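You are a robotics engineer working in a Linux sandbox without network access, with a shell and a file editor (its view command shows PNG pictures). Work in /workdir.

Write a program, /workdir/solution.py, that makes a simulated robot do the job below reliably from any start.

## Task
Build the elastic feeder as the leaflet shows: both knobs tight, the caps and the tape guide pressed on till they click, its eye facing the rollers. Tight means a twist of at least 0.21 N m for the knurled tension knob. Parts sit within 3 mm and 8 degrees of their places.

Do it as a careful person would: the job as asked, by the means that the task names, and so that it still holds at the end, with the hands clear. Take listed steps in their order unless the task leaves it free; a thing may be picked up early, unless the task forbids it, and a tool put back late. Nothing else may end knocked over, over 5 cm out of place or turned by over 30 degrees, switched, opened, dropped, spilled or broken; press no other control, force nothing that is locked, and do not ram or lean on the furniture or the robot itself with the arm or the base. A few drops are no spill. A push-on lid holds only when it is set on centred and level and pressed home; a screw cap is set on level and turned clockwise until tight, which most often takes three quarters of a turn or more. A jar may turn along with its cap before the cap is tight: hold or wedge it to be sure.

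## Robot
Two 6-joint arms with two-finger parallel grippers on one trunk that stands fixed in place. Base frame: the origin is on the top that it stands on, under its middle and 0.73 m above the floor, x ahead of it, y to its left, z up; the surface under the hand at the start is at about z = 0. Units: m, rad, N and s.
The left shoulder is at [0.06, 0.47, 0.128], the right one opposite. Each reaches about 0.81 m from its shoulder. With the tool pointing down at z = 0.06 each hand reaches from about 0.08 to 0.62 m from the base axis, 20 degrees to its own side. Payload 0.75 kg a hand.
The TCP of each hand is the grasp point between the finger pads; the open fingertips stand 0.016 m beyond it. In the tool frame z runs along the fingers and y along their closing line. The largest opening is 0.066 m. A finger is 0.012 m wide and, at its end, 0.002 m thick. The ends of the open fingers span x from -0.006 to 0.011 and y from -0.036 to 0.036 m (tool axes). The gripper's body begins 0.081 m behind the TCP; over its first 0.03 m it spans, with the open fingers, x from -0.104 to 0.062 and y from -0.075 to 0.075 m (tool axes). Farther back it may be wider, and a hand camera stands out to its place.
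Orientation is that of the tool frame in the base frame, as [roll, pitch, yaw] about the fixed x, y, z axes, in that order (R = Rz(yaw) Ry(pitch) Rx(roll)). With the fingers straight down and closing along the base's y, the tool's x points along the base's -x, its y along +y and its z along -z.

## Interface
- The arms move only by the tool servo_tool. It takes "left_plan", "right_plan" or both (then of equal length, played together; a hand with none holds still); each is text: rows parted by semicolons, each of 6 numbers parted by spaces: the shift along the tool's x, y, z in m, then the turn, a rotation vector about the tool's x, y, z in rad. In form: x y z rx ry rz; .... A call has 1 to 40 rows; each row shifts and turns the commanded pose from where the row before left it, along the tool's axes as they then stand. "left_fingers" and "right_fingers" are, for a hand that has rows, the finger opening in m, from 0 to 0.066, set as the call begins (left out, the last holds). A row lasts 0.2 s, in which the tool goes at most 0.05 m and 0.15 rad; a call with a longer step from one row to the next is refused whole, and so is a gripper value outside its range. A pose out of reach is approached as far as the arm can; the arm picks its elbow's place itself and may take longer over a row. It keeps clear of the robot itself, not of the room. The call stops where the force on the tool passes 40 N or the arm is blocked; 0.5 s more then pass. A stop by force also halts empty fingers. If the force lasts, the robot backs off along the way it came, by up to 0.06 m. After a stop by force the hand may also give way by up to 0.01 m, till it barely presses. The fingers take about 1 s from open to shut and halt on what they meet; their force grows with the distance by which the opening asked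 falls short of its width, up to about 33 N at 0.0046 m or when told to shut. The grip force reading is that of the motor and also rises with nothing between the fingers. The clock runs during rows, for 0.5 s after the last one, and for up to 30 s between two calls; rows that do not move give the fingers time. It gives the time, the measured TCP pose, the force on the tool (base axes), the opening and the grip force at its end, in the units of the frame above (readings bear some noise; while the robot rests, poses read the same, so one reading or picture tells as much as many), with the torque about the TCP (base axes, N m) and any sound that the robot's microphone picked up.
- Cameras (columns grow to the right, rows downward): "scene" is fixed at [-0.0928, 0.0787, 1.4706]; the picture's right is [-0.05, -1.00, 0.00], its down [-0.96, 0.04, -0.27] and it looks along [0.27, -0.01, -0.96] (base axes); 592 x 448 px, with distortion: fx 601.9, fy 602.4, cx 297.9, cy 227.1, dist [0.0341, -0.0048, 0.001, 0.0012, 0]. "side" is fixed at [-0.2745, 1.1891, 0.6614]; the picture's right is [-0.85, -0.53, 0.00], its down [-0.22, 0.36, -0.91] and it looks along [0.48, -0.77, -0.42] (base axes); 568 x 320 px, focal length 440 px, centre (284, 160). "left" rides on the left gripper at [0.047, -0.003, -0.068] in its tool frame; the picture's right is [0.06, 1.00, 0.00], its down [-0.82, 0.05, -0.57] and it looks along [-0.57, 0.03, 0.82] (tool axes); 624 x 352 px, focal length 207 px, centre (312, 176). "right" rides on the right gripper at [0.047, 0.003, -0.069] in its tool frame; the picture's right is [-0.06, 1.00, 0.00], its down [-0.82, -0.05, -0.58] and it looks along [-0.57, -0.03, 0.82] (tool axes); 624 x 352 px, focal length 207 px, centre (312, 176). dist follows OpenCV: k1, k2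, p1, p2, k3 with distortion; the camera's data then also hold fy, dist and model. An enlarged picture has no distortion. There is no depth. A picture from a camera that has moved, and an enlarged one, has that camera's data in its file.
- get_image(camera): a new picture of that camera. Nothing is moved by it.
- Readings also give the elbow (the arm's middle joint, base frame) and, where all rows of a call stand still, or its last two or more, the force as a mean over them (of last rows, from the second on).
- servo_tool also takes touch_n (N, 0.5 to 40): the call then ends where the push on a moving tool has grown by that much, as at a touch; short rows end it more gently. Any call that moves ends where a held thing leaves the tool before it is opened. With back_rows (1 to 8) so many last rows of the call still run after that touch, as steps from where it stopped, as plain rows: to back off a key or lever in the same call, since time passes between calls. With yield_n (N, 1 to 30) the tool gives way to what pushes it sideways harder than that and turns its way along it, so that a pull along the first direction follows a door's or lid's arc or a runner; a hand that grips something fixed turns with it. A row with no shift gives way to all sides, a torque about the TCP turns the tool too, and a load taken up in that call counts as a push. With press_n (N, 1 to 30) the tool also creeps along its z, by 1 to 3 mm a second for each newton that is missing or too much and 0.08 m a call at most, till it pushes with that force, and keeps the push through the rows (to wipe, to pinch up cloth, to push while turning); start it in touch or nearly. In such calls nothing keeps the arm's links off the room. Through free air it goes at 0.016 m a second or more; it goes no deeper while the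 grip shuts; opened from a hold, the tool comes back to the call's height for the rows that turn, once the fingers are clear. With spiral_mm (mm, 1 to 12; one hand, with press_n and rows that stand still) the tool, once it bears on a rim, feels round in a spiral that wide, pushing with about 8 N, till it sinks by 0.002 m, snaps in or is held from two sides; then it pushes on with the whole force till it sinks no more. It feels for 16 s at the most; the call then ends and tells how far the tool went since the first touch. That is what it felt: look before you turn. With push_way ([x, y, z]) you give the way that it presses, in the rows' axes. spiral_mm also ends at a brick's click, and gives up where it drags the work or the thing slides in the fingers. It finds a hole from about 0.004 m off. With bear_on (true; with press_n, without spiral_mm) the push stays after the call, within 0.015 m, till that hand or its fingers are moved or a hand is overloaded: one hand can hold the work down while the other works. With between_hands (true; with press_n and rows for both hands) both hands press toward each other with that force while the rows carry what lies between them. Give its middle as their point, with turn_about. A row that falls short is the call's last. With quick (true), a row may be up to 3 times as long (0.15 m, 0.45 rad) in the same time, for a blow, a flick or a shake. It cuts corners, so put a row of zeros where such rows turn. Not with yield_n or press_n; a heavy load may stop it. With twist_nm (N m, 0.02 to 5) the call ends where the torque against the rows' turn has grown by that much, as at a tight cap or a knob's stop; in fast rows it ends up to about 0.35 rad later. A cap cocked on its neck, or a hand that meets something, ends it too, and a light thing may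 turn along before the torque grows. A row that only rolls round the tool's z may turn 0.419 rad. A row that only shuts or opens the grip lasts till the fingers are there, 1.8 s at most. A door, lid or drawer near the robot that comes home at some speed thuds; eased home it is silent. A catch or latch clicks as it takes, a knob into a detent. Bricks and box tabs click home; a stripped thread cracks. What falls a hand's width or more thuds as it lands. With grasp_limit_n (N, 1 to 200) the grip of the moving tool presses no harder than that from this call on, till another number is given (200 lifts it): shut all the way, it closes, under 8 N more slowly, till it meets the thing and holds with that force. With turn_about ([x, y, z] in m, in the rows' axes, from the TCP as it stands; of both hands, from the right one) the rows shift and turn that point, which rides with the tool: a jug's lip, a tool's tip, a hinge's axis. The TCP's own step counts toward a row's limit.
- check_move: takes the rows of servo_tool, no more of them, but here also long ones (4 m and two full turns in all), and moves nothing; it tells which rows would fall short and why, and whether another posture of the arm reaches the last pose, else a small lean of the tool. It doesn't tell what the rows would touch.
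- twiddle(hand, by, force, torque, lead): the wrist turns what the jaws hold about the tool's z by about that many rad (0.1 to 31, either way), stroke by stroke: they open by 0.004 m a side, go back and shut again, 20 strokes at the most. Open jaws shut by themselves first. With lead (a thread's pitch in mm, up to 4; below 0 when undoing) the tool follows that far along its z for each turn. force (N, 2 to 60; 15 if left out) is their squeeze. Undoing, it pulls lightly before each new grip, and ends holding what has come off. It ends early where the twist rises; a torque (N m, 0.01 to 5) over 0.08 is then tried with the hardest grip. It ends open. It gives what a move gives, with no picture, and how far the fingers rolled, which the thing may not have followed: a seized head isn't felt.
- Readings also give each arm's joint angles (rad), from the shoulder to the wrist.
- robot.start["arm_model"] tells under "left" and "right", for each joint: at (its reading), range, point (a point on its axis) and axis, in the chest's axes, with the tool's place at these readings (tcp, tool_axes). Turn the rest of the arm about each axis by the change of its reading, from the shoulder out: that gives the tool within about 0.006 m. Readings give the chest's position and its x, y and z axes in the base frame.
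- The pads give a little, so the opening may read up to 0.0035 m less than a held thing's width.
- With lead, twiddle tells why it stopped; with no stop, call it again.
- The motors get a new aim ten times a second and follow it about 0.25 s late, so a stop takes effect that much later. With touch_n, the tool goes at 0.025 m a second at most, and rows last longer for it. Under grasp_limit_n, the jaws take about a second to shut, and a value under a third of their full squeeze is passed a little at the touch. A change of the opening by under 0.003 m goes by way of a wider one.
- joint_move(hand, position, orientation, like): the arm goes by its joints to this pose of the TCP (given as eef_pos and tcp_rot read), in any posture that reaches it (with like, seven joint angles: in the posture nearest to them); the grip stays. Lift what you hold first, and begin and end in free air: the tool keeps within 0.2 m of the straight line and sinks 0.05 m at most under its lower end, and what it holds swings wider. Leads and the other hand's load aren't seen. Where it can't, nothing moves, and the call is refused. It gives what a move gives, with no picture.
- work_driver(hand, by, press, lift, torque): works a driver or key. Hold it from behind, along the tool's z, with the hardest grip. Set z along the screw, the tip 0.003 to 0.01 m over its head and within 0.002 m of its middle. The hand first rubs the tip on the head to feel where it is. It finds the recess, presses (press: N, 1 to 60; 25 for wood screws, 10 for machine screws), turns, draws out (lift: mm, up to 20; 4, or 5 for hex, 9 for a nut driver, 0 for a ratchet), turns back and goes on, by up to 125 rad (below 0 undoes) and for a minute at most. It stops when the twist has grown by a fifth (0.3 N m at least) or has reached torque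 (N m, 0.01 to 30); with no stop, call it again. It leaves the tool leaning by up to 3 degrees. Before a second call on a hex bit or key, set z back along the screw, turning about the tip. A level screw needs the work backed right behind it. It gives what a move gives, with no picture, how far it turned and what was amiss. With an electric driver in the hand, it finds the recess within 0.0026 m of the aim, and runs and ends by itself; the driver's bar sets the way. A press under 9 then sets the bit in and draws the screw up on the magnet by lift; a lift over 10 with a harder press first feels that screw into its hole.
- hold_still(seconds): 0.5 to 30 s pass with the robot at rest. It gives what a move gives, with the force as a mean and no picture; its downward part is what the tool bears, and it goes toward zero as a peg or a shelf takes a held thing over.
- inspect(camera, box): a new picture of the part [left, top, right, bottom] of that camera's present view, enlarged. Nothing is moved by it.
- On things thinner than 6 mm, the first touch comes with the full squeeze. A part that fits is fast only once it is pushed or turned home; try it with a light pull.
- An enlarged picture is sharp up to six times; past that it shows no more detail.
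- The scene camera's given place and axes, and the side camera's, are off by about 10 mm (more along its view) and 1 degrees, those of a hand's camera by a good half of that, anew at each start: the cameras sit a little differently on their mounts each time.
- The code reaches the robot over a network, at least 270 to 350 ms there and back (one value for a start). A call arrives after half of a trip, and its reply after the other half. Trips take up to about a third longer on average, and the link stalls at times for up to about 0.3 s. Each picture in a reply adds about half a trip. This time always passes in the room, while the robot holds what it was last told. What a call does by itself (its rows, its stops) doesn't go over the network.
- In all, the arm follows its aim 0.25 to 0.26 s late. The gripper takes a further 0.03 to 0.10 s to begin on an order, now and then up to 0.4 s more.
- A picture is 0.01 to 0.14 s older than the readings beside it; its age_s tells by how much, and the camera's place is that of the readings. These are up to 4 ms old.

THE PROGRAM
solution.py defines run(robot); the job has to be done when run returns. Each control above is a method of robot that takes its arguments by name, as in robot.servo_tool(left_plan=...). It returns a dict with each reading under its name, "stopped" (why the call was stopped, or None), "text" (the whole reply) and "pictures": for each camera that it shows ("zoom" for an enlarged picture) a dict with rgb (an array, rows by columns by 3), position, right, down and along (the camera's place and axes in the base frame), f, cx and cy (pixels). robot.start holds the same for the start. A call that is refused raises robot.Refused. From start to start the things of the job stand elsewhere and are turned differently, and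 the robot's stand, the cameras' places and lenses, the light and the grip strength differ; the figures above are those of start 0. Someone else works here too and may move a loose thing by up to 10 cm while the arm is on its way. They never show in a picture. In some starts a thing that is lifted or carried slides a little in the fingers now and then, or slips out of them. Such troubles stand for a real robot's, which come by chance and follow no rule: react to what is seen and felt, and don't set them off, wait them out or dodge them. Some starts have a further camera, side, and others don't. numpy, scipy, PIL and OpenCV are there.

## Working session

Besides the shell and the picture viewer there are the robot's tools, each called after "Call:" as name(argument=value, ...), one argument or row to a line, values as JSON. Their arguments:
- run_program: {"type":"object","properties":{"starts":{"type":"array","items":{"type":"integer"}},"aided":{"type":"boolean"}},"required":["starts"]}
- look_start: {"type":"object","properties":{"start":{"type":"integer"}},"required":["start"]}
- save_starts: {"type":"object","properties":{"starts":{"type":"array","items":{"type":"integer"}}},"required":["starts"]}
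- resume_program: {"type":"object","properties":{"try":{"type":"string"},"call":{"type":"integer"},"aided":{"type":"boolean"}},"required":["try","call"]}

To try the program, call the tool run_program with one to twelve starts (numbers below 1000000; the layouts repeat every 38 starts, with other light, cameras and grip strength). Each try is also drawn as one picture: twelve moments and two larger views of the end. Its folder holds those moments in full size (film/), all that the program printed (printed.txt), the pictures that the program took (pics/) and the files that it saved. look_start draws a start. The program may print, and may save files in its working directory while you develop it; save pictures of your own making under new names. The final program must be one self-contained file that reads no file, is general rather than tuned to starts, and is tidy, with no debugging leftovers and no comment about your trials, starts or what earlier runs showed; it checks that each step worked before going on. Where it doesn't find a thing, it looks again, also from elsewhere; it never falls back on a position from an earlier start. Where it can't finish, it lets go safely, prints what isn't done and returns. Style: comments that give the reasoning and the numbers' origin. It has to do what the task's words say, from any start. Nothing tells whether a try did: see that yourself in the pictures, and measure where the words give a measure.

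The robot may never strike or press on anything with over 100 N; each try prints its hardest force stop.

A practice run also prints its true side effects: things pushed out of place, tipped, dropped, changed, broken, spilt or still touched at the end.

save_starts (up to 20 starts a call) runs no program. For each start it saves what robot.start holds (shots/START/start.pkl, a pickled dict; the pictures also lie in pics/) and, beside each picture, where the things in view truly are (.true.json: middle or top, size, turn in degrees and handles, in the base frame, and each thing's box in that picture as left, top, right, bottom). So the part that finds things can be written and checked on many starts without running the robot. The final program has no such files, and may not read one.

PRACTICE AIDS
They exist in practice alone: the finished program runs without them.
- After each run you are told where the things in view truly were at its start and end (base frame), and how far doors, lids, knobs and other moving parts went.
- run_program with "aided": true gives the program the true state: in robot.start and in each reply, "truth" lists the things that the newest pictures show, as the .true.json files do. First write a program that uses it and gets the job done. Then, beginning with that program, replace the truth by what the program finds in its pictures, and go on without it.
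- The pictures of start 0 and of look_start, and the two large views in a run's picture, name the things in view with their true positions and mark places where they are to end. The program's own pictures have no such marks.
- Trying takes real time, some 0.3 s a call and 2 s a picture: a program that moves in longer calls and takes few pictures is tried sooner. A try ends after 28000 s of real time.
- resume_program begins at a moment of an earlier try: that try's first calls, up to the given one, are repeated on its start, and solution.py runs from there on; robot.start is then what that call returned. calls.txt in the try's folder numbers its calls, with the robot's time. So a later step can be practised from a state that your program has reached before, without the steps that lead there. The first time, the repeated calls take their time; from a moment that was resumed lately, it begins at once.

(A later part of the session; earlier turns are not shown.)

```bash
cd /workdir && cat src/e_find.py src/f_table.py
```

```text
# ---------------------------------------------------------------- finding things

# Where things may lie, as (x, y) from and to, and the cell of a view from above.
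AREA, CELL = np.array([[0.0, -0.72], [0.74, 0.72]]), 2.5 * MM


def around(position, reach):
    return np.array([position[:2] - reach, position[:2] + reach])


def places_in(area, step):
    return np.stack(np.meshgrid(*[np.arange(a, b + step / 2, step) for a, b in area.T], [0.0]), -1).reshape(-1, 3)


def cells_shown(picture, area=AREA):
    """The grid of places on the table, within area, that covers this picture."""
    coarse = places_in(area, 0.02) + UP * 0.02
    local = apply(inverse(picture.pose), coarse)
    shown = coarse[picture.shows(picture.pixels(local), -20) & (local[:, 2] > 0.02)]
    if not len(shown):
        return None
    spans = [np.arange(a - 0.04, b + 0.04, CELL) for a, b in zip(shown.min(0)[:2], shown.max(0)[:2])]
    return np.stack(np.meshgrid(*spans, [0.0], indexing="ij"), -1)[:, :, 0]


def stands_out(layer, covers, yaws, reach):
    """For each cell: how much more of layer lies on a shape centred there than round it, and the best yaw."""
    x, y = np.mgrid[-reach:reach + 1, -reach:reach + 1] * CELL
    scores = []
    for yaw in yaws:
        u, v = x * np.cos(yaw) + y * np.sin(yaw), y * np.cos(yaw) - x * np.sin(yaw)
        inside, beside = covers(u, v, -1 * MM), covers(u, v, 8 * MM) & ~covers(u, v, 2.5 * MM)
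        scores.append(cv2.filter2D(layer, -1, inside / inside.sum() - beside / beside.sum(), borderType=cv2.BORDER_CONSTANT))
    return np.max(scores, 0), np.asarray(yaws)[np.argmax(scores, 0)]


def find_base(picture):
    """The base's place (x, y, yaw), as the green oblong of its size; its direction is still open."""
    cells = cells_shown(picture)
    layer = picture.sample(picture.project(cells + UP * BASE_TOP), picture.likeness("green"))
    score, yaw = stands_out(layer, lambda x, y, margin: (abs(x) < BASE_HALF[0] + margin) & (abs(y) < BASE_HALF[1] + margin),
                            np.arange(0, 180, 3) * DEG, 68)
    best = np.unravel_index(np.argmax(score), score.shape)
    return np.r_[cells[best][:2], yaw[best]] if score[best] > 0.45 else None


def lettering(picture, pose):
    """Above 0 if the base (pose in the camera) lies as thought, below if half a turn round: its name is at -x, -y."""
    points = np.array([(x, y, BASE_TOP / MM) for y in (-55, -53, -51, -45, -43, -41) for x in range(-130, -36, 2)]) * MM
    verdict = 0
    for sign in (1, -1):
        at = seen_at(picture, pose[None], points * [sign, sign, 1])
        name, beside = picture.sample(at, picture.tint)[0, :, 2].reshape(2, -1)
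        clear = picture.shows(at).reshape(2, -1).all(0) & (picture.sample(at, picture.likeness("green")).reshape(2, -1)[1] > 0.5)
        verdict += sign * np.clip(name - beside, -0.2, 0.5) @ clear / len(clear)
    return verdict


# The leaflet is an A3 card that leans back: how far its top is behind its lower edge, half its width, its height.
LEAFLET = np.array([0.153, 0.2125, 0.255])


def find_leaflet(pictures):
    """The frame at the middle of the leaflet's lower edge, from where card meets wood there and up its sides."""
    marks = [((0.03, across, 0.03), (-0.06, across, 0)) for across in np.linspace(-0.95, 0.95, 14)]
    marks += [((up, 0.97 * sign, up), (up, 1.04 * sign, up)) for up in np.linspace(0.03, 0.3, 6) for sign in (-1, 1)]
    card, beside = np.array(marks).transpose(1, 0, 2) * LEAFLET
    places = np.array([on_table(x, y, yaw) for x in np.arange(0.35, 0.7, 0.01) for y in np.arange(-0.36, 0.36, 0.01)
                       for yaw in np.arange(-6, 7, 3) * DEG])
    score = 0
    for picture in pictures:
        poses = inverse(picture.pose) @ places
        score += (picture.sample(seen_at(picture, poses, card), picture.likeness("not wood"))
                  * picture.sample(seen_at(picture, poses, beside), picture.likeness("wood"))).mean(1)
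    return places[np.argmax(score)] if score.max() > 0.6 else None


def find_parts(picture, kinds, level, area=AREA):
    """[(score, kind, pose)] for whatever looks like an upright part of these kinds; level(xy) is the height there."""
    cells, found = cells_shown(picture, area), []
    for kind in kinds if cells is not None else []:
        shape = SHAPES[kind]
        at = picture.project(cells + UP * shape.height)
        layer = picture.sample(at, picture.likeness(shape.colour))
        score, yaw = stands_out(layer, shape.covers, shape.yaws, 26 if kind == "bridge" else 15)
        if kind == "spool":
            # Card is nearly the colour of the wood; the dark bore in its middle marks a spool better.
            light = picture.sample(at, picture.tint)[..., 2].copy()
            bore = cv2.blur(light, (9, 9)) - cv2.GaussianBlur(light, (0, 0), 0.8)
            score = np.minimum(bore, 1) * (cv2.blur(layer, (15, 15)) > 0.4)
        peaks = np.argwhere((score == cv2.dilate(score, np.ones((5, 5)))) & (score > 0.25))
        for i, j in sorted(peaks, key=lambda peak: -score[tuple(peak)])[:6]:
            guess = inverse(picture.pose) @ frame(cells[i, j] + UP * level(cells[i, j]), about_z(yaw[i, j]))
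            pose, quality = max((best_pose(picture, shape, guess @ frame(turn=about_z(turn)), grid(10 * MM, 2 * MM), 2 * MM)
                                 for turn in (np.array([-3, 0, 3]) * DEG if kind == "bridge" else [0])), key=lambda fit: fit[1])
            pose, quality = best_pose(picture, shape, pose, grid(1.5 * MM, 0.75 * MM), 1.5 * MM)
            found.append((quality, kind, picture.pose @ pose))
    return found


# ---------------------------------------------------------------- the job, as the leaflet gives it

# The base's pins in its own frame, x toward the rollers: (x, y, radius, top) in mm, measured in close pictures.
PINS = {name: np.array(size) * MM for name, size in {
    "front pin": (64, -42, 3, 60.5), "middle pin": (64, 0, 3, 52.5), "back pin": (64, 42, 3, 60.5), "end pin": (120, 0, 3, 26),
    "outer spindle": (-98, 12, 4, 104.5), "inner spindle": (-18, 12, 4, 104.5)}.items()}


class Step:
    """One part onto one pin. height: where its foot ends, in mm; the stack under it adds up to that."""

    def __init__(self, kind, pin, height, winding=None):
        self.kind, self.pin, self.winding = kind, pin, winding
        self.seat = frame((*PINS[pin][:2], height * MM))
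        # Where the part first meets a pin: the bridge goes over the two taller ones first.
        self.entry = PINS["front pin" if kind == "bridge" else pin][3]

    def __str__(self):
        return "the %s on the %s" % (" ".join(filter(None, [self.winding, self.kind])), self.pin)


STEPS = [Step("small roller", "front pin", 13), Step("large roller", "middle pin", 13), Step("small roller", "back pin", 13),
         Step("bridge", "middle pin", 43), Step("cap", "front pin", 52), Step("cap", "back pin", 52), Step("guide", "end pin", 13),
         Step("pad", "outer spindle", 13), Step("pad", "inner spindle", 13),
         Step("plate", "outer spindle", 21), Step("plate", "inner spindle", 21),
         Step("spool", "outer spindle", 30, "black"), Step("spool", "inner spindle", 30, "white"),
         Step("collar", "outer spindle", 82), Step("collar", "inner spindle", 82),
         Step("knob", "outer spindle", 94), Step("knob", "inner spindle", 94)]


class Part:
    def __init__(self, kind, pose, score):
        self.kind, self.shape, self.pose, self.score = kind, SHAPES[kind], pose, score
        self.seat = None  # its frame on the base, once it is fitted
        self.shades = []

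    @property
    def position(self):
        return self.pose[:3, 3]

    @property
    def winding(self):
        if not self.shades:
            return None
        return "black" if np.median(self.shades) < -0.9 else "white"

    def overlaps(self, other):
        for a, b in ((self, other), (other, self)):
            x, y, _ = apply(inverse(a.pose), b.position)
            if a.shape.covers(x, y, b.shape.radius - 4 * MM):
                return True
        return False

    def seen(self, picture, pose):
        """Takes over a sighting (pose in the camera). Parts stand upright; only two have a direction."""
        if self.kind == "guide":
            pose = turn_to_eye(picture, pose, 90 * DEG)
        if self.kind == "spool":
            shade = winding_shade(picture, pose)
            self.shades += [] if shade is None else [shade]
        pose, yaw = picture.pose @ pose, heading(self.pose[:, 0])
        if self.kind in ("bridge", "guide"):
            # Half a turn changes nothing about them.
            yaw += wrap(2 * (heading(pose[:, 0]) - yaw)) / 2
        self.pose = frame((*pose[:2, 3], self.position[2]), about_z(yaw))


# ---------------------------------------------------------------- what stands in the way

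class Relief:
    """The height of everything on the table, each thing widened by a margin."""
    CORNER, CELL = np.array([-0.3, -1.0]), 2 * MM

    def __init__(self, margin):
        self.margin, self.heights = margin, np.zeros((650, 1000), np.float32)

    def add_post(self, at, radius, top):
        middle = (np.asarray(at[:2]) - self.CORNER) / self.CELL
        radius = (radius + self.margin) / self.CELL
        low, high = np.maximum(middle - radius, 0).astype(int), np.maximum(middle + radius + 2, 0).astype(int)
        window = self.heights[low[0]:high[0], low[1]:high[1]]
        i, j = np.indices(window.shape)
        np.maximum(window, top * (np.hypot(i + low[0] - middle[0], j + low[1] - middle[1]) <= radius), out=window)

    def add_block(self, pose, half, top):
        corners = apply(pose, np.array([[1, 1, 0], [1, -1, 0], [-1, -1, 0], [-1, 1, 0]]) * [*(half + self.margin), 0])
        layer = np.zeros_like(self.heights)
        cv2.fillConvexPoly(layer, np.round((corners[:, :2] - self.CORNER) / self.CELL)[:, ::-1].astype(np.int32), float(top))
        np.maximum(self.heights, layer, out=self.heights)

    def add_part(self, part, pose):
        if part.kind == "bridge":
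            self.add_block(pose, part.shape.half, pose[2, 3] + part.shape.top)
        else:
            # The guide's eye is wider than its body.
            self.add_post(pose[:3, 3], 13 * MM if part.kind == "guide" else part.shape.radius, pose[2, 3] + part.shape.top)

    def cells(self, points):
        return tuple(np.clip(np.round((points[:, :2] - self.CORNER) / self.CELL).astype(int), 0, np.array(self.heights.shape) - 1).T)

    def headroom(self, points):
        """How far the lowest of these points is above what lies under it."""
        return (points[:, 2] - self.heights[self.cells(points)]).min()

    def hides(self, point, eye):
        return self.headroom(point + unit(eye - point) * np.arange(0, min(0.6, np.linalg.norm(eye - point)), self.CELL)[:, None]) < 0


def lattice(xs, ys, z):
    return np.array([(x, y, z) for x in xs for y in ys], float) * MM


# The gripper's underside in the tool frame: the body, the camera's housing, the bracket opposite, the wrist.
BODY = np.vstack([lattice(np.linspace(-36, 36, 10), np.linspace(-75, 75, 19), -80),
                  lattice(np.linspace(38, 66, 5), np.linspace(-13, 13, 4), -61),
                  lattice(np.linspace(-106, -40, 9), np.linspace(-26, 26, 7), -85),
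                  lattice(np.linspace(-115, 45, 9), np.linspace(-45, 45, 5), -150),
                  lattice(np.linspace(-50, 50, 5), np.linspace(-50, 50, 5), -220)])
# A finger's outer side: (z, from x, to x, thickness) in mm; it grows from the tip toward the body.
FINGER = [(16, -3, 8, 3), (8, -6, 11, 6), (0, -8, 13, 10), (-10, -11, 16, 14), (-20, -14, 19, 18), (-40, -22, 25, 26), (-60, -25, 25, 26)]


def hand_points(*openings):
    fingers = [lattice(np.linspace(x0, x1, 5), [sign * (opening / MM / 2 + y) for sign in (-1, 1) for y in (1, thick)], z)
               for z, x0, x1, thick in FINGER for opening in openings]
    return np.vstack([BODY] + fingers)


# The score from which a sighting counts. The guide's wire and the spools' wood-like card lower theirs.
SURE = {kind: {"guide": 0.5, "spool": 0.66}.get(kind, 0.76) for kind in SHAPES}
# The crispness from which a close look counts.
CRISP = 0.2


class Table:
    """What is known of the things on the table."""

    def __init__(self, calibration):
        self.calibration, self.leaflet = calibration, None
        self.loose, self.fitted = [], []
        self.refuted = []  # sightings that a close look didn't bear out

    def wanted(self, kind):
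        return sum(step.kind == kind for step in STEPS) - sum(part.kind == kind for part in self.fitted)

    def missing(self):
        return [kind for kind in SHAPES if sum(part.kind == kind for part in self.loose) < self.wanted(kind)]

    def level(self, position):
        """The height of what a part here stands on."""
        return BASE_TOP if (abs(apply(inverse(self.calibration.base), position)[:2]) < BASE_HALF).all() else 0.0

    def relief(self, margin, without=()):
        relief, base = Relief(margin), self.calibration.base
        relief.add_block(base, BASE_HALF, BASE_TOP)
        for x, y, radius, top in PINS.values():
            relief.add_post(apply(base, [x, y, 0]), radius, top)
        for part in self.loose + self.fitted:
            if part not in without:
                relief.add_part(part, part.pose if part.seat is None else base @ part.seat)
        # The robot's own pole and feet.
        relief.add_post((0.03, 0), 0.06, 0.04)
        relief.add_post((0.03, 0), 0.03, 1.0)
        for shoulder in SHOULDER.values():
            relief.add_post(shoulder, 0.105, 0.02)
            relief.add_post(shoulder, 0.07, 0.2)
        if self.leaflet is not None:
            # A stair over the sloping card, and the prop behind it.
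            back, half, high = LEAFLET
            for share in np.arange(0, 1, 1 / 12):
                front = share * back
                relief.add_block(self.leaflet @ frame((0.15 + front / 2, 0, 0)), np.array([0.15 - front / 2, half + 5 * MM]), high * (share + 1 / 12))
        return relief

    def absorb(self, picture, area=AREA, lenience=0.0):
        """Brings the list of loose parts up to date with what this picture shows of the area."""
        screen, eye = self.relief(1 * MM, self.loose), picture.pose[:3, 3]
        sightings = find_parts(picture, [kind for kind in SHAPES if self.wanted(kind)], self.level, area)
        taken = []
        for score, kind, pose in sorted(sightings, key=lambda sighting: -sighting[0]):
            new = Part(kind, pose, score)
            if score < SURE[kind] - lenience or screen.hides(apply(pose, UP * new.shape.height), eye) \
                    or any(new.overlaps(part) for part in taken) \
                    or any(part.kind == kind and new.overlaps(part) and score < part.score + 0.08 - 2 * lenience for part in self.refuted):
                continue
            # A far view can be off by more than a small part's size.
            rivals = [part for part in self.loose if new.overlaps(part)
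                      or part.kind == kind and part not in taken and np.linalg.norm(part.position - new.position) < 0.03]
            if any(part.kind != kind and part.score - SURE[part.kind] > score - SURE[kind] + 0.05 for part in rivals):
                continue
            part = next((part for part in rivals if part.kind == kind), None)
            if part is None:
                part = Part(kind, frame((0, 0, self.level(new.position))), score)
                #D dbg('new', kind, new.position[:2].round(3), round(score, 2), [p.kind for p in rivals])
            part.seen(picture, inverse(picture.pose) @ pose)
            part.score = max(part.score, score)
            self.loose = [other for other in self.loose if other not in rivals] + [part]
            taken.append(part)
        # A part is gone where bare wood shows all over its place.
        for part in [part for part in self.loose if part not in taken and part.kind != "spool"]:
            at = picture.project(apply(part.pose, grid(part.shape.radius + 6 * MM, 2 * MM, [part.shape.height])))[None]
            if picture.shows(at).all() and picture.sample(at, picture.likeness("wood")).mean() > 0.95:
                #D dbg('gone', part.kind, part.position[:2].round(3))
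                self.loose.remove(part)
```

```bash
cd /workdir && cat src/g_plan.py
```

```text
# ---------------------------------------------------------------- choosing the arm and the grip

# How far above a part's foot the fingertips stay, in mm: deep grips hold best and press in line.
TIP_HEIGHT = {"small roller": 7, "large roller": 7, "spool": 22, "guide": 5, "cap": 3, "knob": 3,
              "collar": 2.5, "bridge": 2, "pad": 2, "plate": 2}
# Leaning the fingers outward lengthens the reach by 0.2 m per rad.
TILTS = np.array([0.0, 0.12, 0.24, 0.36, 0.48])
# The gap between each open finger and a part: wide to take it, narrow among the pins.
WIDE_GAP, NARROW_GAP = 8 * MM, 4 * MM


def grip_on(part, yaw, tilt):
    """The tool's pose in the frame of a part that it holds."""
    tool = pointing_down((0, 0, 0), yaw, tilt)
    tips = TIP_HEIGHT[part.kind] * MM
    held = min(part.shape.height - tips, 0.024)
    # The middle of the pads' touch lies on the part's axis. The fingers are centred 2 mm off the tool's z,
    # but a knob belongs on that z, round which the wrist rolls.
    tool[:2, 3] = -apply(tool, [0 if part.kind == "knob" else 2 * MM, 0, 0.016 - held / 2])[:2]
    tool[2, 3] = tips - apply(tool, [6 * MM, 0, 0.016])[2]
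    return tool


def rise_over(part):
    """How far the hand rises from its grip until the fingertips are level with the part's top."""
    return part.shape.top - TIP_HEIGHT[part.kind] * MM


def opening_for(part, gap):
    return min(0.066, 2 * (part.shape.radius + gap))


def turns_allowed(part):
    """Yaws of a grip in the part's frame: the bridge is held across, the guide's eye must lie between the fingers."""
    if part.kind == "bridge":
        return np.array([-90, 90]) * DEG
    if part.kind == "guide":
        return np.array([-110, -100, -90, -80, -70, 70, 80, 90, 100, 110]) * DEG
    return np.arange(-180, 180, 10) * DEG


def reliefs_for(table, part):
    """The table without this part, with ever wider margins."""
    return [table.relief(margin, [part]) for margin in (1.5 * MM, 4 * MM, 8 * MM, 14 * MM)]


class Site:
    """A place where a part is taken or put, with the room round it. The hand comes down to it by rise."""

    def __init__(self, reliefs, part, pose, rise, gap):
        self.reliefs, self.part, self.pose, self.rise, self.gap = reliefs, part, pose, rise, gap
        self.points = hand_points(opening_for(part, 0), opening_for(part, gap))
        self.known = {}

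    def cost(self, arm, grip):
        """How awkward this grip is here, from 0 to about 8; infinite where it can't be had."""
        tool = self.pose @ grip
        q = np.array([arm.readings_at(tool), arm.readings_at(shifted(tool, UP * self.rise))])
        spare = min((q - JOINT_LOW).min(), (JOINT_HIGH - q).min())
        if spare < 0.02:
            return np.inf
        points = apply(tool, self.points)
        room = sum(relief.headroom(points) > 0 for relief in self.reliefs)
        return (np.inf, 6, 2, 0.5, 0)[room] + 8 * max(0, 0.25 - spare) + 0.1 * abs(q[0, 5])

    def costs(self, arm):
        """The costs of all grips, by tilt and yaw."""
        if arm not in self.known:
            self.known[arm] = np.array([[self.cost(arm, grip_on(self.part, yaw, tilt)) for yaw in turns_allowed(self.part)]
                                        for tilt in TILTS])
        return self.known[arm]


class Carry:
    """The best way for one hand to take a part from source to target; its cost is infinite if there is none."""

    def __init__(self, arms, source, target):
        self.source, self.target, self.part = source, target, source.part
        yaws = turns_allowed(self.part)
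        total = np.array([source.costs(arm)[:, :, None] + target.costs(arm)[:, None] + 4 * TILTS[:, None, None] for arm in arms])
        if self.part.kind in ("bridge", "guide"):
            # These fit only one way round, or half a turn from it.
            total[..., abs(np.sin(yaws[:, None] - yaws)) > 0.01] = np.inf
        best = hand, tilt, first, last = np.unravel_index(np.argmin(total), total.shape)
        self.cost, self.arm = total[best], arms[hand]
        self.grip, self.spin = grip_on(self.part, yaws[first], TILTS[tilt]), yaws[last] - yaws[first]


def free_sites(reliefs, part, near, count):
    """Free places on the table for this part, at least 4 cm apart and as close as can be to all the points near."""
    relief = reliefs[0]
    room = cv2.distanceTransform((relief.heights == 0).astype(np.uint8), cv2.DIST_L2, 5) * relief.CELL
    places = places_in(np.array([[0.1, -0.5], [0.56, 0.5]]), 0.01)
    spare = room[relief.cells(places)] - part.shape.radius
    # Room for the fingers is worth a longer reach.
    rank = np.max([np.linalg.norm(places[:, :2] - point[:2], axis=1) for point in near], 0) - 2 * np.minimum(spare, 0.04)
    chosen, sites = [], []
    for i in np.argsort(rank):
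        if len(chosen) < count and spare[i] > 0.012 and all(np.linalg.norm(places[i] - other) > 0.04 for other in chosen):
            poses = [on_table(*places[i, :2], yaw) for yaw in (np.arange(0, 180, 30) * DEG if part.kind in ("bridge", "guide") else [0])]
            poses = [pose for pose in poses if reliefs[2].headroom(apply(pose, part.shape.foot)) >= 0]
            chosen += [places[i]] if poses else []
            sites += [Site(reliefs, part, pose, rise_over(part) + 0.03, WIDE_GAP) for pose in poses]
    return sites


def plan_step(table, arms, part, step):
    """The next carry that brings this part to its seat, and the cost of all that are needed.

    Where no hand can do it well alone, the part is first put down where the other hand can take it.
    """
    reliefs = reliefs_for(table, part)
    target = Site(reliefs, part, table.calibration.base @ step.seat, step.entry - step.seat[2, 3] + 0.02, NARROW_GAP)
    plans = []
    for gap, surcharge in ((WIDE_GAP, 0), (NARROW_GAP, 4)):
        source = Site(reliefs, part, part.pose, rise_over(part) + 0.03, gap)
        direct = Carry(arms, source, target)
        plans.append((direct.cost + surcharge, direct))
        for spot in free_sites(reliefs, part, SHOULDER.values(), 10) if direct.cost > 4 else []:
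            first = Carry(arms, source, spot)
            plans.append((first.cost + Carry(arms, spot, target).cost + 4 + surcharge, first))
        if min(cost for cost, _ in plans) < 10:
            break
    cost, carry = min(plans, key=lambda plan: plan[0])
    return cost, carry, carry.target is target


def plan_strokes(table, arms, knob, pose):
    """The arm, its tilt and its yaws, clockwise, for the longest strokes on a knob at this pose; None if there are none."""
    site, yaws = Site(reliefs_for(table, knob), knob, pose, rise_over(knob) + 0.02, WIDE_GAP), turns_allowed(knob)
    plans = []
    for arm in arms:
        for tilt, costs in zip(TILTS, site.costs(arm)):
            for first in range(len(yaws)):
                order = (first - np.arange(len(yaws))) % len(yaws)
                length = np.argmin(costs[order] < 5)
                if length > 3:
                    merit = length - 10 * (tilt > 0) - 20 * tilt - 2 * costs[order[:length]].mean()
                    plans.append((merit, arm, tilt, yaws[first] - 10 * DEG * np.arange(length)))
    return max(plans, key=lambda plan: plan[0])[1:] if plans else None


# ---------------------------------------------------------------- the way there

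def yaw_of(tool):
    return heading(tool[:3, 1]) - np.pi / 2


def route(arm, goal, points, roomy, tight):
    """Tool poses from where the arm is to goal: round its shoulder, and as high as things on the way need.

    Beside things too tall to pass over, the relief with the tight margin counts in place of the roomy one.
    """
    start, pivot = arm.aimed_pose, SHOULDER[arm.side]
    ends = []
    for T in (start, goal):
        angle, waist = heading(T[:3, 3] - pivot), heading(T[:3, 3] - T[:3, 2] * HAND - pivot)
        ends.append([np.hypot(*(T[:2, 3] - pivot[:2])), angle, T[2, 3], wrap(yaw_of(T) - waist) + wrap(waist - angle)])
    ends = np.array(ends)
    lean = [about_z(-yaw_of(T)) @ T[:3, :3] for T in (start, goal)]
    change = ends[1] - ends[0]
    count = int(max(np.hypot(change[0], change[1] * ends[:, 0].max()) / 0.025, abs(change[1] + change[3]) / 0.1,
                    abs(change[3]) / 0.1)) + 2
    apart = np.maximum(0, abs(np.subtract.outer(np.arange(count), np.arange(count))) - 1)
    ways = []
    for inward in (0, 0.04, 0.08, 0.14, 0.22):
        poses, lift = [], []
        for share in np.linspace(0, 1, count):
            r, angle, z, yaw = ends[0] + change * share
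            r -= inward * min(1, 1.5 * np.sin(np.pi * share))
            turn = about_z(angle + yaw) @ lean[0] @ turn_by(turn_of(lean[0].T @ lean[1]) * share)
            poses.append(frame((pivot[0] + r * np.cos(angle), pivot[1] + r * np.sin(angle), z), turn))
            below = apply(poses[-1], points)
            # Any loose part may have been moved, so the way also clears the tallest of them everywhere.
            needs = [max(0, 0.015 - min(relief.headroom(below), below[:, 2].min() - SHAPES["spool"].top)) for relief in (roomy, tight)]
            lift.append(needs[int(needs[0] > needs[1] + 0.12)])
        # Rise one step early and sink one late, and no steeper than 1 in 1.
        lift = (np.array(lift) - 0.025 * apart).max(1)
        poses = [shifted(T, UP * min(up, 0.3)) for T, up in zip(poses, lift)]
        ways.append((lift.max() + 0.3 * inward + 0.05 * sum(not arm.reaches(T) for T in poses), poses))
    return min(ways, key=lambda way: way[0])[1] + [goal]
```

```bash
cd /workdir && sed -n 1,270p src/h_work.py
```

```text
# ---------------------------------------------------------------- doing the job

class Setback(Exception):
    """Something went wrong that a fresh attempt can mend."""


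class Unfinished(Exception):
    """The job can't go on."""


def resting(arm, aside=False):
    """Where an idle hand waits: out of the other's way, or (aside) out of the scene camera's view as well."""
    sign = np.sign(SHOULDER[arm.side][1])
    return pointing_down((0.12, 0.76 * sign, 0.3), 1.36 * sign) if aside else pointing_down((0.33, 0.5 * sign, 0.3), 0)


def view_of(arm, point, back, height, yaw=0.0, tilt=0.0):
    """A tool pose whose camera looks at point from the shoulder's side, drawn in until the arm reaches it."""
    way = heading(point - SHOULDER[arm.side])
    for back in back + np.arange(0, 0.4, 0.02):
        pose = pointing_down((*(point - about_z(way)[:, 0] * back)[:2], height), way + yaw, tilt)
        if arm.reaches(pose):
            return pose
    return None


class Job:
    # Views of the base (back, height, yaw, tilt) that differ enough to tell the joints' offsets apart.
    VIEWS = [(0.1, 0.24, 0, 0), (0.1, 0.2, 1.3, 0), (0.1, 0.2, -1.3, 0), (0.02, 0.17, 0, 0.45), (0.2, 0.2, 0, 0.3)]

    def __init__(self, robot):
        self.calibration = Calibration()
        self.arms = [Arm(robot, side, self.calibration) for side in SHOULDER]
        self.overview, self.table = Overview(robot), Table(self.calibration)
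        self.base_lost = False
        self.hint = None  # where a part that has gone missing was last known to be
        self.done = []

    # ------------------------------------------------------------ moving

    def check(self, arm):
        if arm.load and arm.width < 2 * arm.load.shape.radius - 8 * MM:
            raise Setback("the %s slipped out" % arm.load.kind)
        if arm.reply["stopped"]:
            raise Setback("the %s arm was stopped: %s" % (arm.side, arm.reply["stopped"]))

    def travel(self, arm, goal, fingers=None):
        """Takes a hand over everything on the table to goal, after the other has made room."""
        other = self.arms[arm is self.arms[0]]
        for mover, pose in ((other, resting(other)), (arm, goal)):
            if mover is other and abs(other.pose[1, 3]) > 0.45 and other.pose[2, 3] > 0.25:
                continue
            points = hand_points(mover.width, fingers or mover.width)
            if mover.load:
                points = np.vstack([points, apply(inverse(mover.grip), mover.load.shape.foot)])
            way = route(mover, pose, points, *(self.table.relief(margin, [mover.load]) for margin in (15 * MM, 2 * MM)))
            mover.trim = np.zeros(6)
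            mover.go(*way, fingers=fingers if mover is arm else None, rest=1)
            self.check(mover)

    def clear_view(self):
        for arm in self.arms:
            if np.linalg.norm((arm.pose - resting(arm, aside=True))[:3, 3]) > 0.08:
                self.travel(arm, resting(arm, aside=True))
        return self.overview.look()

    def sweep(self, near=None):
        """Pictures from the hands, with the area that each shows well; first those closest to near."""
        spots = [(arm, SHOULDER[arm.side] + about_z(angle * np.sign(SHOULDER[arm.side][1]))[:, 0] * reach)
                 for arm in self.arms for angle, reach in ((0.3, 0.34), (0.2, 0.56), (-0.3, 0.56), (-0.5, 0.3), (-0.75, 0.56), (-1.2, 0.45))]
        if near is not None:
            spots.sort(key=lambda spot: np.linalg.norm((spot[1] - near)[:2]))
        for arm, spot in spots:
            yield self.look_down(arm, spot), around(spot, 0.2)

    def look_down(self, arm, spot):
        pose = view_of(arm, spot, 0.1, 0.22)
        self.travel(arm, resting(arm) if pose is None else pose, fingers=0.066)
        return arm.look()

    def nearest_arm(self, position):
        return min(self.arms, key=lambda arm: np.linalg.norm(position - SHOULDER[arm.side]))

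    # ------------------------------------------------------------ getting to know the table

    def base_in(self, picture):
        """The base's pose in this picture's camera, the right way round, or None."""
        place = find_base(picture)
        spread = np.diag([0.02, 0.02, 0.03, 0.02, 0.02, 0.05]) ** 2
        fit = place is not None and fit_base(picture, inverse(picture.pose) @ on_table(*place), spread, 30)
        verdict = lettering(picture, fit[0]) if fit else 0
        #D dbg('base_in', place, verdict)
        if abs(verdict) < 0.08:
            return None
        return fit[0] if verdict > 0 else fit[0] @ frame(turn=about_z(np.pi))

    def locate_base(self):
        """Finds the base anew: in the scene picture, else with the hands."""
        for picture, _ in chain([(self.clear_view(), AREA)], self.sweep(np.array([0.25, 0, 0]))):
            pose = self.base_in(picture)
            if pose is not None:
                pose = picture.pose @ pose
                return self.calibration.place_base([*pose[:2, 3], heading(pose[:, 0])], 0.02)
        raise Unfinished("the feeder base isn't to be found")

    def calibrate(self, arm):
        """Looks at the base from several sides until the arm's errors are known; returns the pictures."""
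        for _ in range(3):
            pictures = []
            for view in self.VIEWS:
                pose = view_of(arm, self.calibration.base[:3, 3], *view)
                if pose is not None:
                    self.travel(arm, pose, fingers=0.066)
                    picture = arm.look()
                    if self.calibration.see_base(arm.side, arm.q, picture, 60 if len(pictures) < 3 else 14) is not None:
                        pictures.append((picture, arm.q))
            if len(pictures) >= len(self.VIEWS) - 1:
                for picture, q in pictures:
                    picture.pose = self.calibration.camera(arm.side, q)
                return [picture for picture, _ in pictures]
            self.locate_base()
        raise Unfinished("the %s hand can't make out the base" % arm.side)

    def prepare(self):
        for arm in self.arms:
            arm.jump(resting(arm))
        self.locate_base()
        pictures = [picture for arm in self.arms for picture in self.calibrate(arm)]
        whole = self.clear_view()
        pose = self.base_in(whole)
        if pose is not None:
            correction = self.calibration.base @ inverse(pose) @ inverse(whole.pose)
            # A camera is a few centimetres and degrees off at most; more would mean that the base has moved.
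            if np.linalg.norm((whole.pose @ pose - self.calibration.base)[:3, 3]) < 0.06 and np.linalg.norm(turn_of(correction)) < 6 * DEG:
                self.overview.correction, whole.pose = correction, correction @ whole.pose
        self.table.leaflet = find_leaflet(pictures + [whole])
        #D dbg('leaflet', None if self.table.leaflet is None else self.table.leaflet[:2, 3])
        for picture in self.overview.tiles(whole, places_in(AREA, 0.02)):
            self.table.absorb(picture)
        # Every part is also something to keep clear of, so all are sought before any is touched.
        for picture in pictures:
            if self.table.missing():
                self.table.absorb(picture, around(self.calibration.base[:3, 3], 0.25))
        if self.table.missing():
            for picture, area in self.sweep():
                self.table.absorb(picture, area)
                if not self.table.missing():
                    break
        #D dbg('missing', self.table.missing())

    def search(self, found, near):
        """Looks again until found(): from above the place near, then everywhere, each time less strictly."""
        def looks():
            if near is not None:
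                yield self.look_down(self.nearest_arm(near), near), around(near, 0.18)
            whole = self.clear_view()
            for area in ([] if near is None else [around(near, 0.12)]) + [AREA]:
                for picture in self.overview.tiles(whole, places_in(area, 0.02)):
                    yield picture, AREA
            yield from self.sweep(near)

        for lenience in (0, 0.1, 0.2):
            for picture, area in looks():
                self.table.absorb(picture, area, lenience)
                if found():
                    return True
        return False

    # ------------------------------------------------------------ close looks

    def measure(self, arm, part, slack):
        """Brings a loose part's place up to date from an enlarged picture; a part that isn't there is struck off."""
        picture = arm.zoom_on(part.shape, part.pose, slack + 4 * MM)
        turns = span(slack / 0.1, 1 * DEG) if part.kind == "bridge" else 0
        guesses = stepped(inverse(picture.pose) @ part.pose, steps_of(span(slack, MM), span(slack, MM), 0, 0, 0, turns))
        pose, score = fit_shape(picture, part.shape, guesses, [0.7 * MM, 0.7 * MM, 0.4 * MM, 0.002, 0.002, 0.01 * np.any(turns)])
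        #D before = part.pose; note_fit('table', part, picture, pose, score, 0)
        if score < CRISP:
            self.table.loose.remove(part)
            self.table.refuted.append(part)
            raise Setback("the %s isn't where it was seen" % part.kind)
        part.seen(picture, pose)
        #D dbg('measure', part.kind, ((part.pose - before)[:2, 3] / MM).round(1), 'yaw', round(heading(part.pose[:, 0]) / DEG), 'z', round((picture.pose @ pose)[2, 3] / MM, 1), round(score, 2))

    def see_load(self, arm):
        """Measures how the held part sits in the fingers, where it may have slid or tipped; False if it can't."""
        part, best = arm.load, CRISP
        grip, pads = arm.grip, frame((0, 0, 8 * MM))
        for reach, lean in ((2 * MM, 3 * DEG), (9 * MM, 24 * DEG)):
            picture = arm.zoom_on(part.shape, arm.pose @ inverse(grip), reach + 3 * MM)
            tool = inverse(picture.pose) @ arm.pose
            # It can only move along the pads and turn about the line between them.
            steps = steps_of(span(reach, MM), span(MM, MM), span(reach, MM), 0, span(lean, 3 * DEG), 0)
            pose, score = fit_shape(picture, part.shape, stepped(tool @ pads, steps) @ inverse(grip @ pads),
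                                    [0.7 * MM] * 3 + [0.02, 0.02, 0.015 * (part.kind == "bridge")])
            #D note_fit('hand', part, picture, pose, score, 0); d = six_of(grip @ inverse(tool) @ pose); dbg('load', part.kind, ((inverse(tool) @ pose)[:3, 3] / MM).round(1), 'moved', (d[:3] / MM).round(1), (d[3:] / DEG).round(1), round(score, 2))
            if score > best:
                arm.grip = inverse(turn_to_eye(picture, pose, 20 * DEG) if part.kind == "guide" else pose) @ tool
                best = score + 0.03
            if score > 2 * CRISP:
                break
        return best > CRISP

    def see_base(self, arm):
        """The base's pose as this hand sees it now; what is left of the arm's errors is then the same for both."""
        picture = arm.look()
        self.calibration.loosen_base(0.3 * MM)
        pose = self.calibration.see_base(arm.side, arm.q, picture, 14)
        if pose is None:
            self.base_lost = True
            raise Setback("the base isn't where it was")
        return self.calibration.camera(arm.side, arm.q) @ pose

    def height_on_pin(self, arm, part, step, base, low, high):
        """How high a part is on its pin, sought between low and high, or None if it isn't on it."""
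        seat = base @ frame((*step.seat[:2, 3], (low + high) / 2))
        picture = arm.zoom_on(part.shape, seat, (high - low) / 3 + 4 * MM)
        # The pin holds it to within half a millimetre sideways.
        steps = steps_of(span(0.6 * MM, 0.6 * MM), span(0.6 * MM, 0.6 * MM), span((high - low) / 2, 0.7 * MM), 0, 0, 0)
        pose, score = fit_shape(picture, part.shape, stepped(inverse(picture.pose) @ seat, steps),
                                [0.4 * MM, 0.4 * MM, 0.7 * MM, 0.005, 0.005, 0.005 * (part.kind == "bridge")])
        found = inverse(base) @ picture.pose @ pose
        #D note_fit('pin', part, picture, pose, score, 0, inverse(picture.pose) @ base @ step.seat); dbg('on pin', part.kind, ((found - step.seat)[:3, 3] / MM).round(1), round(score, 2))
        return found[2, 3] if score > CRISP else None

    # ------------------------------------------------------------ taking and putting down

    def shut_on(self, arm, part):
        arm.set_fingers(0)
        # The pads give, and a waist is narrower than the rim.
        return -5 * MM < arm.width - 2 * part.shape.radius < 2 * MM

    def pick(self, carry, winding):
        arm, part = carry.arm, carry.part
        planned, opening = part.pose, opening_for(part, carry.source.gap)
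        self.travel(arm, shifted(part.pose @ carry.grip, UP * max(rise_over(part) + 0.03, 0.065)), fingers=opening)
        self.table.absorb(arm.look(), around(part.position, 0.1))
        if part not in self.table.loose:
            raise Setback("the %s has gone" % part.kind)
        self.measure(arm, part, 10 * MM)
        if winding and part.winding != winding:
            raise Setback("this spool isn't the %s one" % winding)
        site = Site(reliefs_for(self.table, part), part, part.pose, carry.source.rise, carry.source.gap)
        if site.cost(arm, carry.grip) > carry.source.cost(arm, carry.grip) + 2.5 or abs(six_of(inverse(planned) @ part.pose)[5]) > 0.3:
            raise Setback("things lie otherwise than planned")
        arm.settle(shifted(part.pose @ carry.grip, UP * (rise_over(part) + 6 * MM)), 1 * MM, 1)
        self.measure(arm, part, 4 * MM)
        arm.settle(part.pose @ carry.grip, 1.2 * MM, 1)
        self.check(arm)
        if not self.shut_on(arm, part):
            raise Setback("the fingers missed the %s" % part.kind)
        # From here on the part's frame is turned so that it ends square with its target's.
        arm.load, arm.grip = part, frame(turn=about_z(carry.spin)) @ inverse(part.pose) @ arm.pose
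        self.see_load(arm)

    def release(self, arm, gap):
        part, arm.load = arm.load, None
        arm.set_fingers(opening_for(part, gap))
        return part

    def withdraw(self, arm, by):
        arm.go(shifted(arm.aimed_pose, UP * by), step=0.015)

    def put_down(self, arm, site):
        part = arm.load
        self.travel(arm, shifted(site.pose @ arm.grip, UP * 0.07))
        self.table.absorb(arm.look(), around(site.pose[:3, 3], 0.08))
        self.see_load(arm)
```

```bash
cd /workdir && sed -n 271,500p src/h_work.py; cat dev/rec.py dev/build.py dev/lg.sh
```

```text
        if self.table.relief(3 * MM, [part]).headroom(apply(site.pose, part.shape.foot)) < 0:
            raise Setback("the place to put the %s down is taken" % part.kind)
        arm.settle(shifted(site.pose @ arm.grip, UP * 0.012), 2 * MM, 1)
        arm.go(shifted(site.pose @ arm.grip, -UP * 2 * MM), step=0.004, rest=2)
        self.check(arm)
        pose = arm.pose @ inverse(arm.grip)
        part.pose = on_table(*pose[:2, 3], heading(pose[:, 0]) if part.kind in ("bridge", "guide") else 0)
        self.release(arm, WIDE_GAP)
        self.table.loose.append(part)
        self.withdraw(arm, rise_over(part) + 0.02)

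    # ------------------------------------------------------------ fitting a part

    @staticmethod
    def tool_for(arm, step, base, height):
        return base @ frame((*step.seat[:2, 3], height)) @ arm.grip

    def offset(self, arm, step):
        """Looks at the held part and the base: the base's pose, the part's worst miss sideways, and its height."""
        if not self.see_load(arm):
            raise Setback("the %s can't be made out in the hand" % step.kind)
        base = self.see_base(arm)
        pose, bores = inverse(base) @ arm.pose @ inverse(arm.grip), arm.load.shape.bores * [1, 1, 0]
        miss = np.linalg.norm((apply(pose, bores) - apply(step.seat, bores))[:, :2], axis=1).max()
        #D dbg('offset', ((pose - step.seat)[:2, 3] / MM).round(2), 'miss %.2f' % (miss / MM), 'over entry %.1f' % ((pose[2, 3] - step.entry) / MM), (turn_of(pose) / DEG).round(1))
        return base, miss, pose[2, 3]

    def thread(self, arm, step):
        """Lines the held part up over its pin and lowers it onto the tip; returns the base's pose."""
        self.travel(arm, self.tool_for(arm, step, self.calibration.base, step.entry + 0.018))
        for _ in range(3):
            for _ in range(5):
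                base, miss, height = self.offset(arm, step)
                seated = self.tool_for(arm, step, base, step.seat[2, 3])
                room = self.table.relief(0, [arm.load]).headroom(apply(seated, hand_points(arm.width)))
                if not arm.reaches(seated) or room < -2 * MM:
                    raise Setback("the %s sits too badly in the fingers" % step.kind)
                # A bore is 0.5 mm wider in radius than its pin, and the bevels lead in as much again.
                if not arm.settle(self.tool_for(arm, step, base, step.entry + 4 * MM), 0.6 * MM, 2):
                    break
                self.check(arm)
            arm.go(self.tool_for(arm, step, base, step.entry - 8 * MM), step=0.003, rest=2)
            self.check(arm)
            base, miss, height = self.offset(arm, step)
            # A knob sinks 3 mm, to the start of its thread.
            if miss < 1.5 * MM and height < step.entry - (1.6 if step.kind == "knob" else 3.5) * MM:
                return base
            arm.go(self.tool_for(arm, step, base, step.entry + 0.012), step=0.005, rest=1)
            self.check(arm)
        raise Setback("the %s won't go onto the pin" % step.kind)

    def press(self, arm, step, base):
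        """Takes the held part down its pin. The soft arm pushes with 1 to 2 N for each mm that it aims too low."""
        bottom = step.seat[2, 3]
        if step.kind in ("cap", "guide"):
            for depth in np.arange(2, 19, 2) * MM:
                if "snap" not in arm.heard and not arm.reply["stopped"]:
                    arm.go(self.tool_for(arm, step, base, bottom - depth), step=0.002, rest=2)
        elif step.kind != "knob":
            arm.go(self.tool_for(arm, step, base, bottom - 3 * MM), step=0.006, rest=2)
        height = (inverse(base) @ arm.pose @ inverse(arm.grip))[2, 3]
        #D dbg('pressed', step.kind, 'height %.1f' % ((height - bottom) / MM), arm.heard)
        # Easing off keeps the hand from lurching down as it opens.
        if arm.aimed_pose[2, 3] < arm.pose[2, 3] - 3 * MM:
            arm.ease(self.tool_for(arm, step, base, height))
        return height

    def seat(self, arm, step):
        """Puts the held part on its pin and sees that it is home; returns it."""
        arm.heard = ""
        base = self.thread(arm, step)
        # A knob is home, for now, at the start of its thread.
        bottom = step.entry - 3.2 * MM if step.kind == "knob" else step.seat[2, 3]
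        for attempt in range(3):
            felt = self.press(arm, step, base)
            part = self.release(arm, NARROW_GAP)
            base = self.see_base(arm)
            # With the pin through it the part can't have gone elsewhere, even if the picture shows it poorly.
            height = self.height_on_pin(arm, part, step, base, bottom - 3 * MM, max(felt, bottom) + 8 * MM) or felt
            if height < bottom + 2.5 * MM and ("snap" in arm.heard or step.kind not in ("cap", "guide")):
                self.withdraw(arm, max(step.entry - bottom, part.shape.top) + 0.01)
                return part
            tool = inverse(base) @ arm.pose
            arm.grip = grip_on(part, yaw_of(tool), np.arccos(-tool[2, 2]))
            arm.settle(self.tool_for(arm, step, base, height), 1 * MM, 1)
            if not self.shut_on(arm, part):
                break
            arm.load = part
        arm.load = None
        raise Unfinished("%s won't go home" % step)

    def tighten(self, knob, step):
        """Screws a knob down, stroke by stroke, until it takes a twist well over the 0.21 N m asked."""
        # The reading includes about 0.05 N m of friction; the fingers slip at about 0.55 N m.
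        tight, pitch = 0.36, 1.25 * MM
        height, turned, felt = step.entry - 3.2 * MM, 0.0, False
        plan = plan_strokes(self.table, self.arms, knob, self.calibration.base @ frame((*step.seat[:2, 3], height)))
        if plan is None:
            raise Unfinished("no hand can turn %s" % step)
        arm, tilt, yaws = plan

        def tool(base, yaw, rise=0.0):
            centre = apply(base, (*step.seat[:2, 3], max(height - pitch * turned / (2 * np.pi), step.seat[2, 3]) + rise))
            return frame(centre, self.calibration.base[:3, :3]) @ grip_on(knob, yaw, tilt)

        self.travel(arm, tool(self.calibration.base, yaws[0], rise_over(knob) + 0.012), fingers=opening_for(knob, WIDE_GAP))
        # The thread is 39 rad long.
        while turned < 60:
            base = self.see_base(arm)
            arm.settle(tool(base, yaws[0]), 0.8 * MM, 2)
            self.check(arm)
            if not self.shut_on(arm, knob):
                raise Setback("the fingers missed the knob")
            yaw = yaws[0]
            arm.go(tool(base, yaw, -1.5 * MM), rest=1)
            while yaw > yaws[-1] + 0.02 and not (felt and arm.twist > tight):
                # The twist grows by 0.75 N m per rad, so once it is felt the steps are small.
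                ahead = [max(yaw - 0.08, yaws[-1])] if felt else yaws[yaws < yaw - 0.02]
                reply = arm.follow([arm.readings_at(tool(base, a, -1.5 * MM)) for a in ahead], rest=1, twist_nm=0.5 if felt else 0.15)
                yaw = ahead[-1] + wrap(yaw_of(inverse(self.calibration.base) @ arm.aimed_pose) - ahead[-1])
                if reply["stopped"]:
                    yaw = yaws[0] - (yaws[0] - yaw + 0.2) % (2 * np.pi) + 0.2
                felt = arm.twist > 0.12 or bool(reply["stopped"])
                #D dbg('stroke', round(turned + yaws[0] - yaw, 2), 'twist %.3f' % arm.twist, 'lag %.3f' % ((arm.aim - arm.q)[5] * 14.9), reply['stopped'] or '')
            done, turned = felt and arm.twist > tight, turned + yaws[0] - yaw
            arm.set_fingers(opening_for(knob, WIDE_GAP))
            if done:
                seen = self.height_on_pin(arm, knob, step, self.see_base(arm), step.seat[2, 3] - 4 * MM, step.entry)
                self.withdraw(arm, rise_over(knob) + 0.02)
                if seen is None or seen > step.seat[2, 3] + 3 * MM:
                    raise Unfinished("%s is tight before it is down" % step)
                return
            arm.follow([arm.readings_at(tool(base, a)) for a in yaws[yaws > yaw][::2][::-1]], rest=1)
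        raise Unfinished("%s doesn't get tight" % step)

    # ------------------------------------------------------------ one step, with fresh attempts

    def candidates(self, step):
        return [part for part in self.table.loose if part.kind == step.kind and part.winding in (step.winding, None)]

    def recover(self):
        """Frees both hands: what is still held is put down, what was dropped is forgotten, to be sought again."""
        for arm in self.arms:
            part = arm.load
            if part and arm.width > 2 * part.shape.radius - 8 * MM:
                self.travel(arm, shifted(arm.aimed_pose, UP * 0.02))
                reliefs = reliefs_for(self.table, part)
                options = [(site.cost(arm, frame(turn=about_z(yaw)) @ arm.grip), yaw, site)
                           for site in free_sites(reliefs, part, [part.position, SHOULDER[arm.side]], 10)
                           for yaw in ([0, np.pi] if part.kind in ("bridge", "guide") else np.arange(0, 360, 20) * DEG)]
                _, yaw, site = min(options, key=lambda option: option[0])
                arm.grip = frame(turn=about_z(yaw)) @ arm.grip
                self.put_down(arm, site)
            elif part:
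                arm.load, self.hint = None, arm.pose[:3, 3] * [1, 1, 0]
            elif arm.width < 0.06 and arm.pose[2, 3] < 0.14:
                arm.set_fingers(max(arm.width + 0.008, 0.03))
        if self.base_lost:
            self.locate_base()
            self.calibrate(self.nearest_arm(self.calibration.base[:3, 3]))
            self.base_lost = False

    def attempt(self, step):
        """One carry toward this step; returns the part once it is fitted."""
        if not self.search_for(step):
            raise Unfinished("the %s isn't to be found" % step.kind)
        cost, carry, direct = min((plan_step(self.table, self.arms, part, step) for part in self.candidates(step)),
                                  key=lambda plan: plan[0] - 10 * plan[1].part.score)
        arm, part = carry.arm, carry.part
        self.hint = part.position
        #D dbg('==', step, arm.side, 'cost %.1f' % cost, 'direct' if direct else 'via %s' % carry.target.pose[:2, 3], part.position[:2].round(3), 'tilt %.2f' % np.arccos(-carry.grip[2, 2]))
        if not np.isfinite(cost):
            self.table.absorb(self.look_down(self.nearest_arm(part.position), part.position), around(part.position, 0.15))
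            raise Setback("no hand can take the %s" % part.kind)
        self.pick(carry, step.winding)
        self.table.loose.remove(part)
        if direct:
            return self.seat(arm, step)
        return self.put_down(arm, carry.target)

    def search_for(self, step):
        return self.candidates(step) or self.search(lambda: self.candidates(step), self.hint)

    def insist(self, action, *arguments):
        """Repeats an action, with the hands freed after each setback, until it returns something."""
        troubled, reason = False, "it is put down and taken up again without end"
        for _ in range(12):
            try:
                if troubled:
                    self.recover()
                troubled, result = False, action(*arguments)
                if result is not None:
                    return result
            except Setback as setback:
                #D dbg('SETBACK', setback)
                troubled, reason = True, setback
        raise Unfinished(reason)

    def do(self, step):
        self.hint = None
        part = self.insist(self.attempt, step)
        part.seat = step.seat
        self.table.fitted.append(part)
        if step.kind == "knob":
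            self.insist(lambda: self.tighten(part, step) or True)
        self.done.append(step)
        #D note_step(self, step)

    def stand_clear(self):
        """Puts down whatever is held and takes both hands away."""
        self.base_lost = False
        self.insist(self.clear_view if not any(arm.load for arm in self.arms) else lambda: self.recover() or self.clear_view())


def run(robot):
    job = Job(robot)
    #D KEEP['job'] = job
    try:
        job.insist(lambda: job.prepare() or True)
        for step in STEPS:
            job.do(step)
        print("The feeder is built.")
    except (Unfinished, robot.Refused) as reason:
        undone = [str(step) for step in STEPS if step not in job.done]
        #D undone = undone[:1]; dbg('UNFINISHED', reason)
        print("Stopped because %s. Not done: %s." % (reason, "; ".join(undone)))
    try:
        job.stand_clear()
    except (Unfinished, robot.Refused) as reason:
        print("The hands aren't clear: %s." % reason)


# ---- DEV recorder
import pickle, sys, time, traceback, ctypes
cv2.setNumThreads(1)
try: _l=ctypes.CDLL("libc.so.6"); _l.mallopt(-3,1<<25); _l.mallopt(-1,1<<28)
except Exception: pass
np.set_printoptions(precision=4,suppress=True,linewidth=200,legacy='1.25')
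CALLS=[]; OUT=open('dbg.txt','w'); KEEP={'pics':{},'fits':[],'steps':[],'moves':[]}
def dbg(*a): print('[%d]'%len(CALLS),*a,file=OUT,flush=True)
def note_picture(p,arm):
    p.n=len(CALLS); KEEP['pics'][p.n]=(p.pose,arm and arm.side,arm and arm.q,arm and arm.pose,np.median(arm.woods,0) if arm and arm.woods else None)
def note_fit(tag,part,p,pose,score,share,ref=None): KEEP['fits'].append((tag,part.kind,p.n,pose,score,share,ref))
def note_move(arm,r,rows,o):
    s=arm.side; KEEP['moves'].append((len(CALLS),s,arm.aim.copy(),arm.q.copy(),arm.trim.copy(),arm.direction.copy()))
    dbg('  .',s[0],len(rows),(arm.pose[:3,3]*1e3).round(),'err',((arm.pose-arm.aimed_pose)[:3,3]*1e3).round(1),'F',np.round(r.get(s+'_mean force',r[s+'_force'])),'w %.1f'%(arm.width*1e3),r['stopped'] or '',r.get('heard') or '')
def note_step(job,step):
    c=job.calibration; KEEP['steps'].append((len(CALLS),str(step),c.x.copy(),c.covariance.copy(),dict(c.given_mount),[(p.kind,p.pose,p.score,list(p.shades)) for p in job.table.loose],job.table.leaflet,job.overview.correction,[(a.command,a.aim,a.direction,a.trim,np.median(a.woods,0)) for a in job.arms]))
    dbg('DONE',step)
def strip(r): return {a:(b if a!='pictures' else {c:{x:y for x,y in p.items() if x!='rgb'} for c,p in b.items()}) for a,b in r.items()}
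class Rec:
    def __init__(s,robot): s._r=robot; s.start=robot.start; s.Refused=robot.Refused
    def __getattr__(s,n):
        f=getattr(s._r,n)
        def g(**k):
            try: r=f(**k)
            except s._r.Refused as e:
                CALLS.append((n,k,str(e))); dbg('REFUSED',n,e); raise
            CALLS.append((n,k,strip(r))); return r
        return g
_run=run
def run(robot):
    t0=time.time()
    try: _run(Rec(robot))
    except Exception: dbg(traceback.format_exc()); print(traceback.format_exc()[-400:])
    finally:
        job=KEEP.pop('job',None)
        if job: c=job.calibration; KEEP['cal']=(c.x,c.covariance,c.given_mount)
        pickle.dump(dict(start=strip(robot.start),calls=CALLS,keep=KEEP),open('log.pkl','wb')); dbg('real',round(time.time()-t0),'cpu',round(time.process_time()))
import glob,re,sys
s=''.join(open(f).read() for f in sorted(glob.glob('/workdir/src/*.py')))
if sys.argv[1:]==['final']: s=re.sub(r'(?m)^ *#D .*\n','',s)
else: s=re.sub(r'(?m)^( *)#D ',r'\1',s)+''.join(open(f).read() for f in sys.argv[1:])+open('/workdir/dev/rec.py').read()
compile(s,'solution.py','exec'); open('/workdir/solution.py','w').write(s); print(s.count('\n'),'lines')
#!/bin/bash
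# lg.sh run from to [nomoves]
awk -F'[][]' -v a=$2 -v b=$3 '$2>=a && $2<=b' /workdir/runs/$1/dbg.txt | { [ -n "$4" ] && grep -vE "$4" || cat; } | cut -c1-135 | sed -E 's/ +/ /g; s/\[ /[/g; s/ \]/]/g'
```

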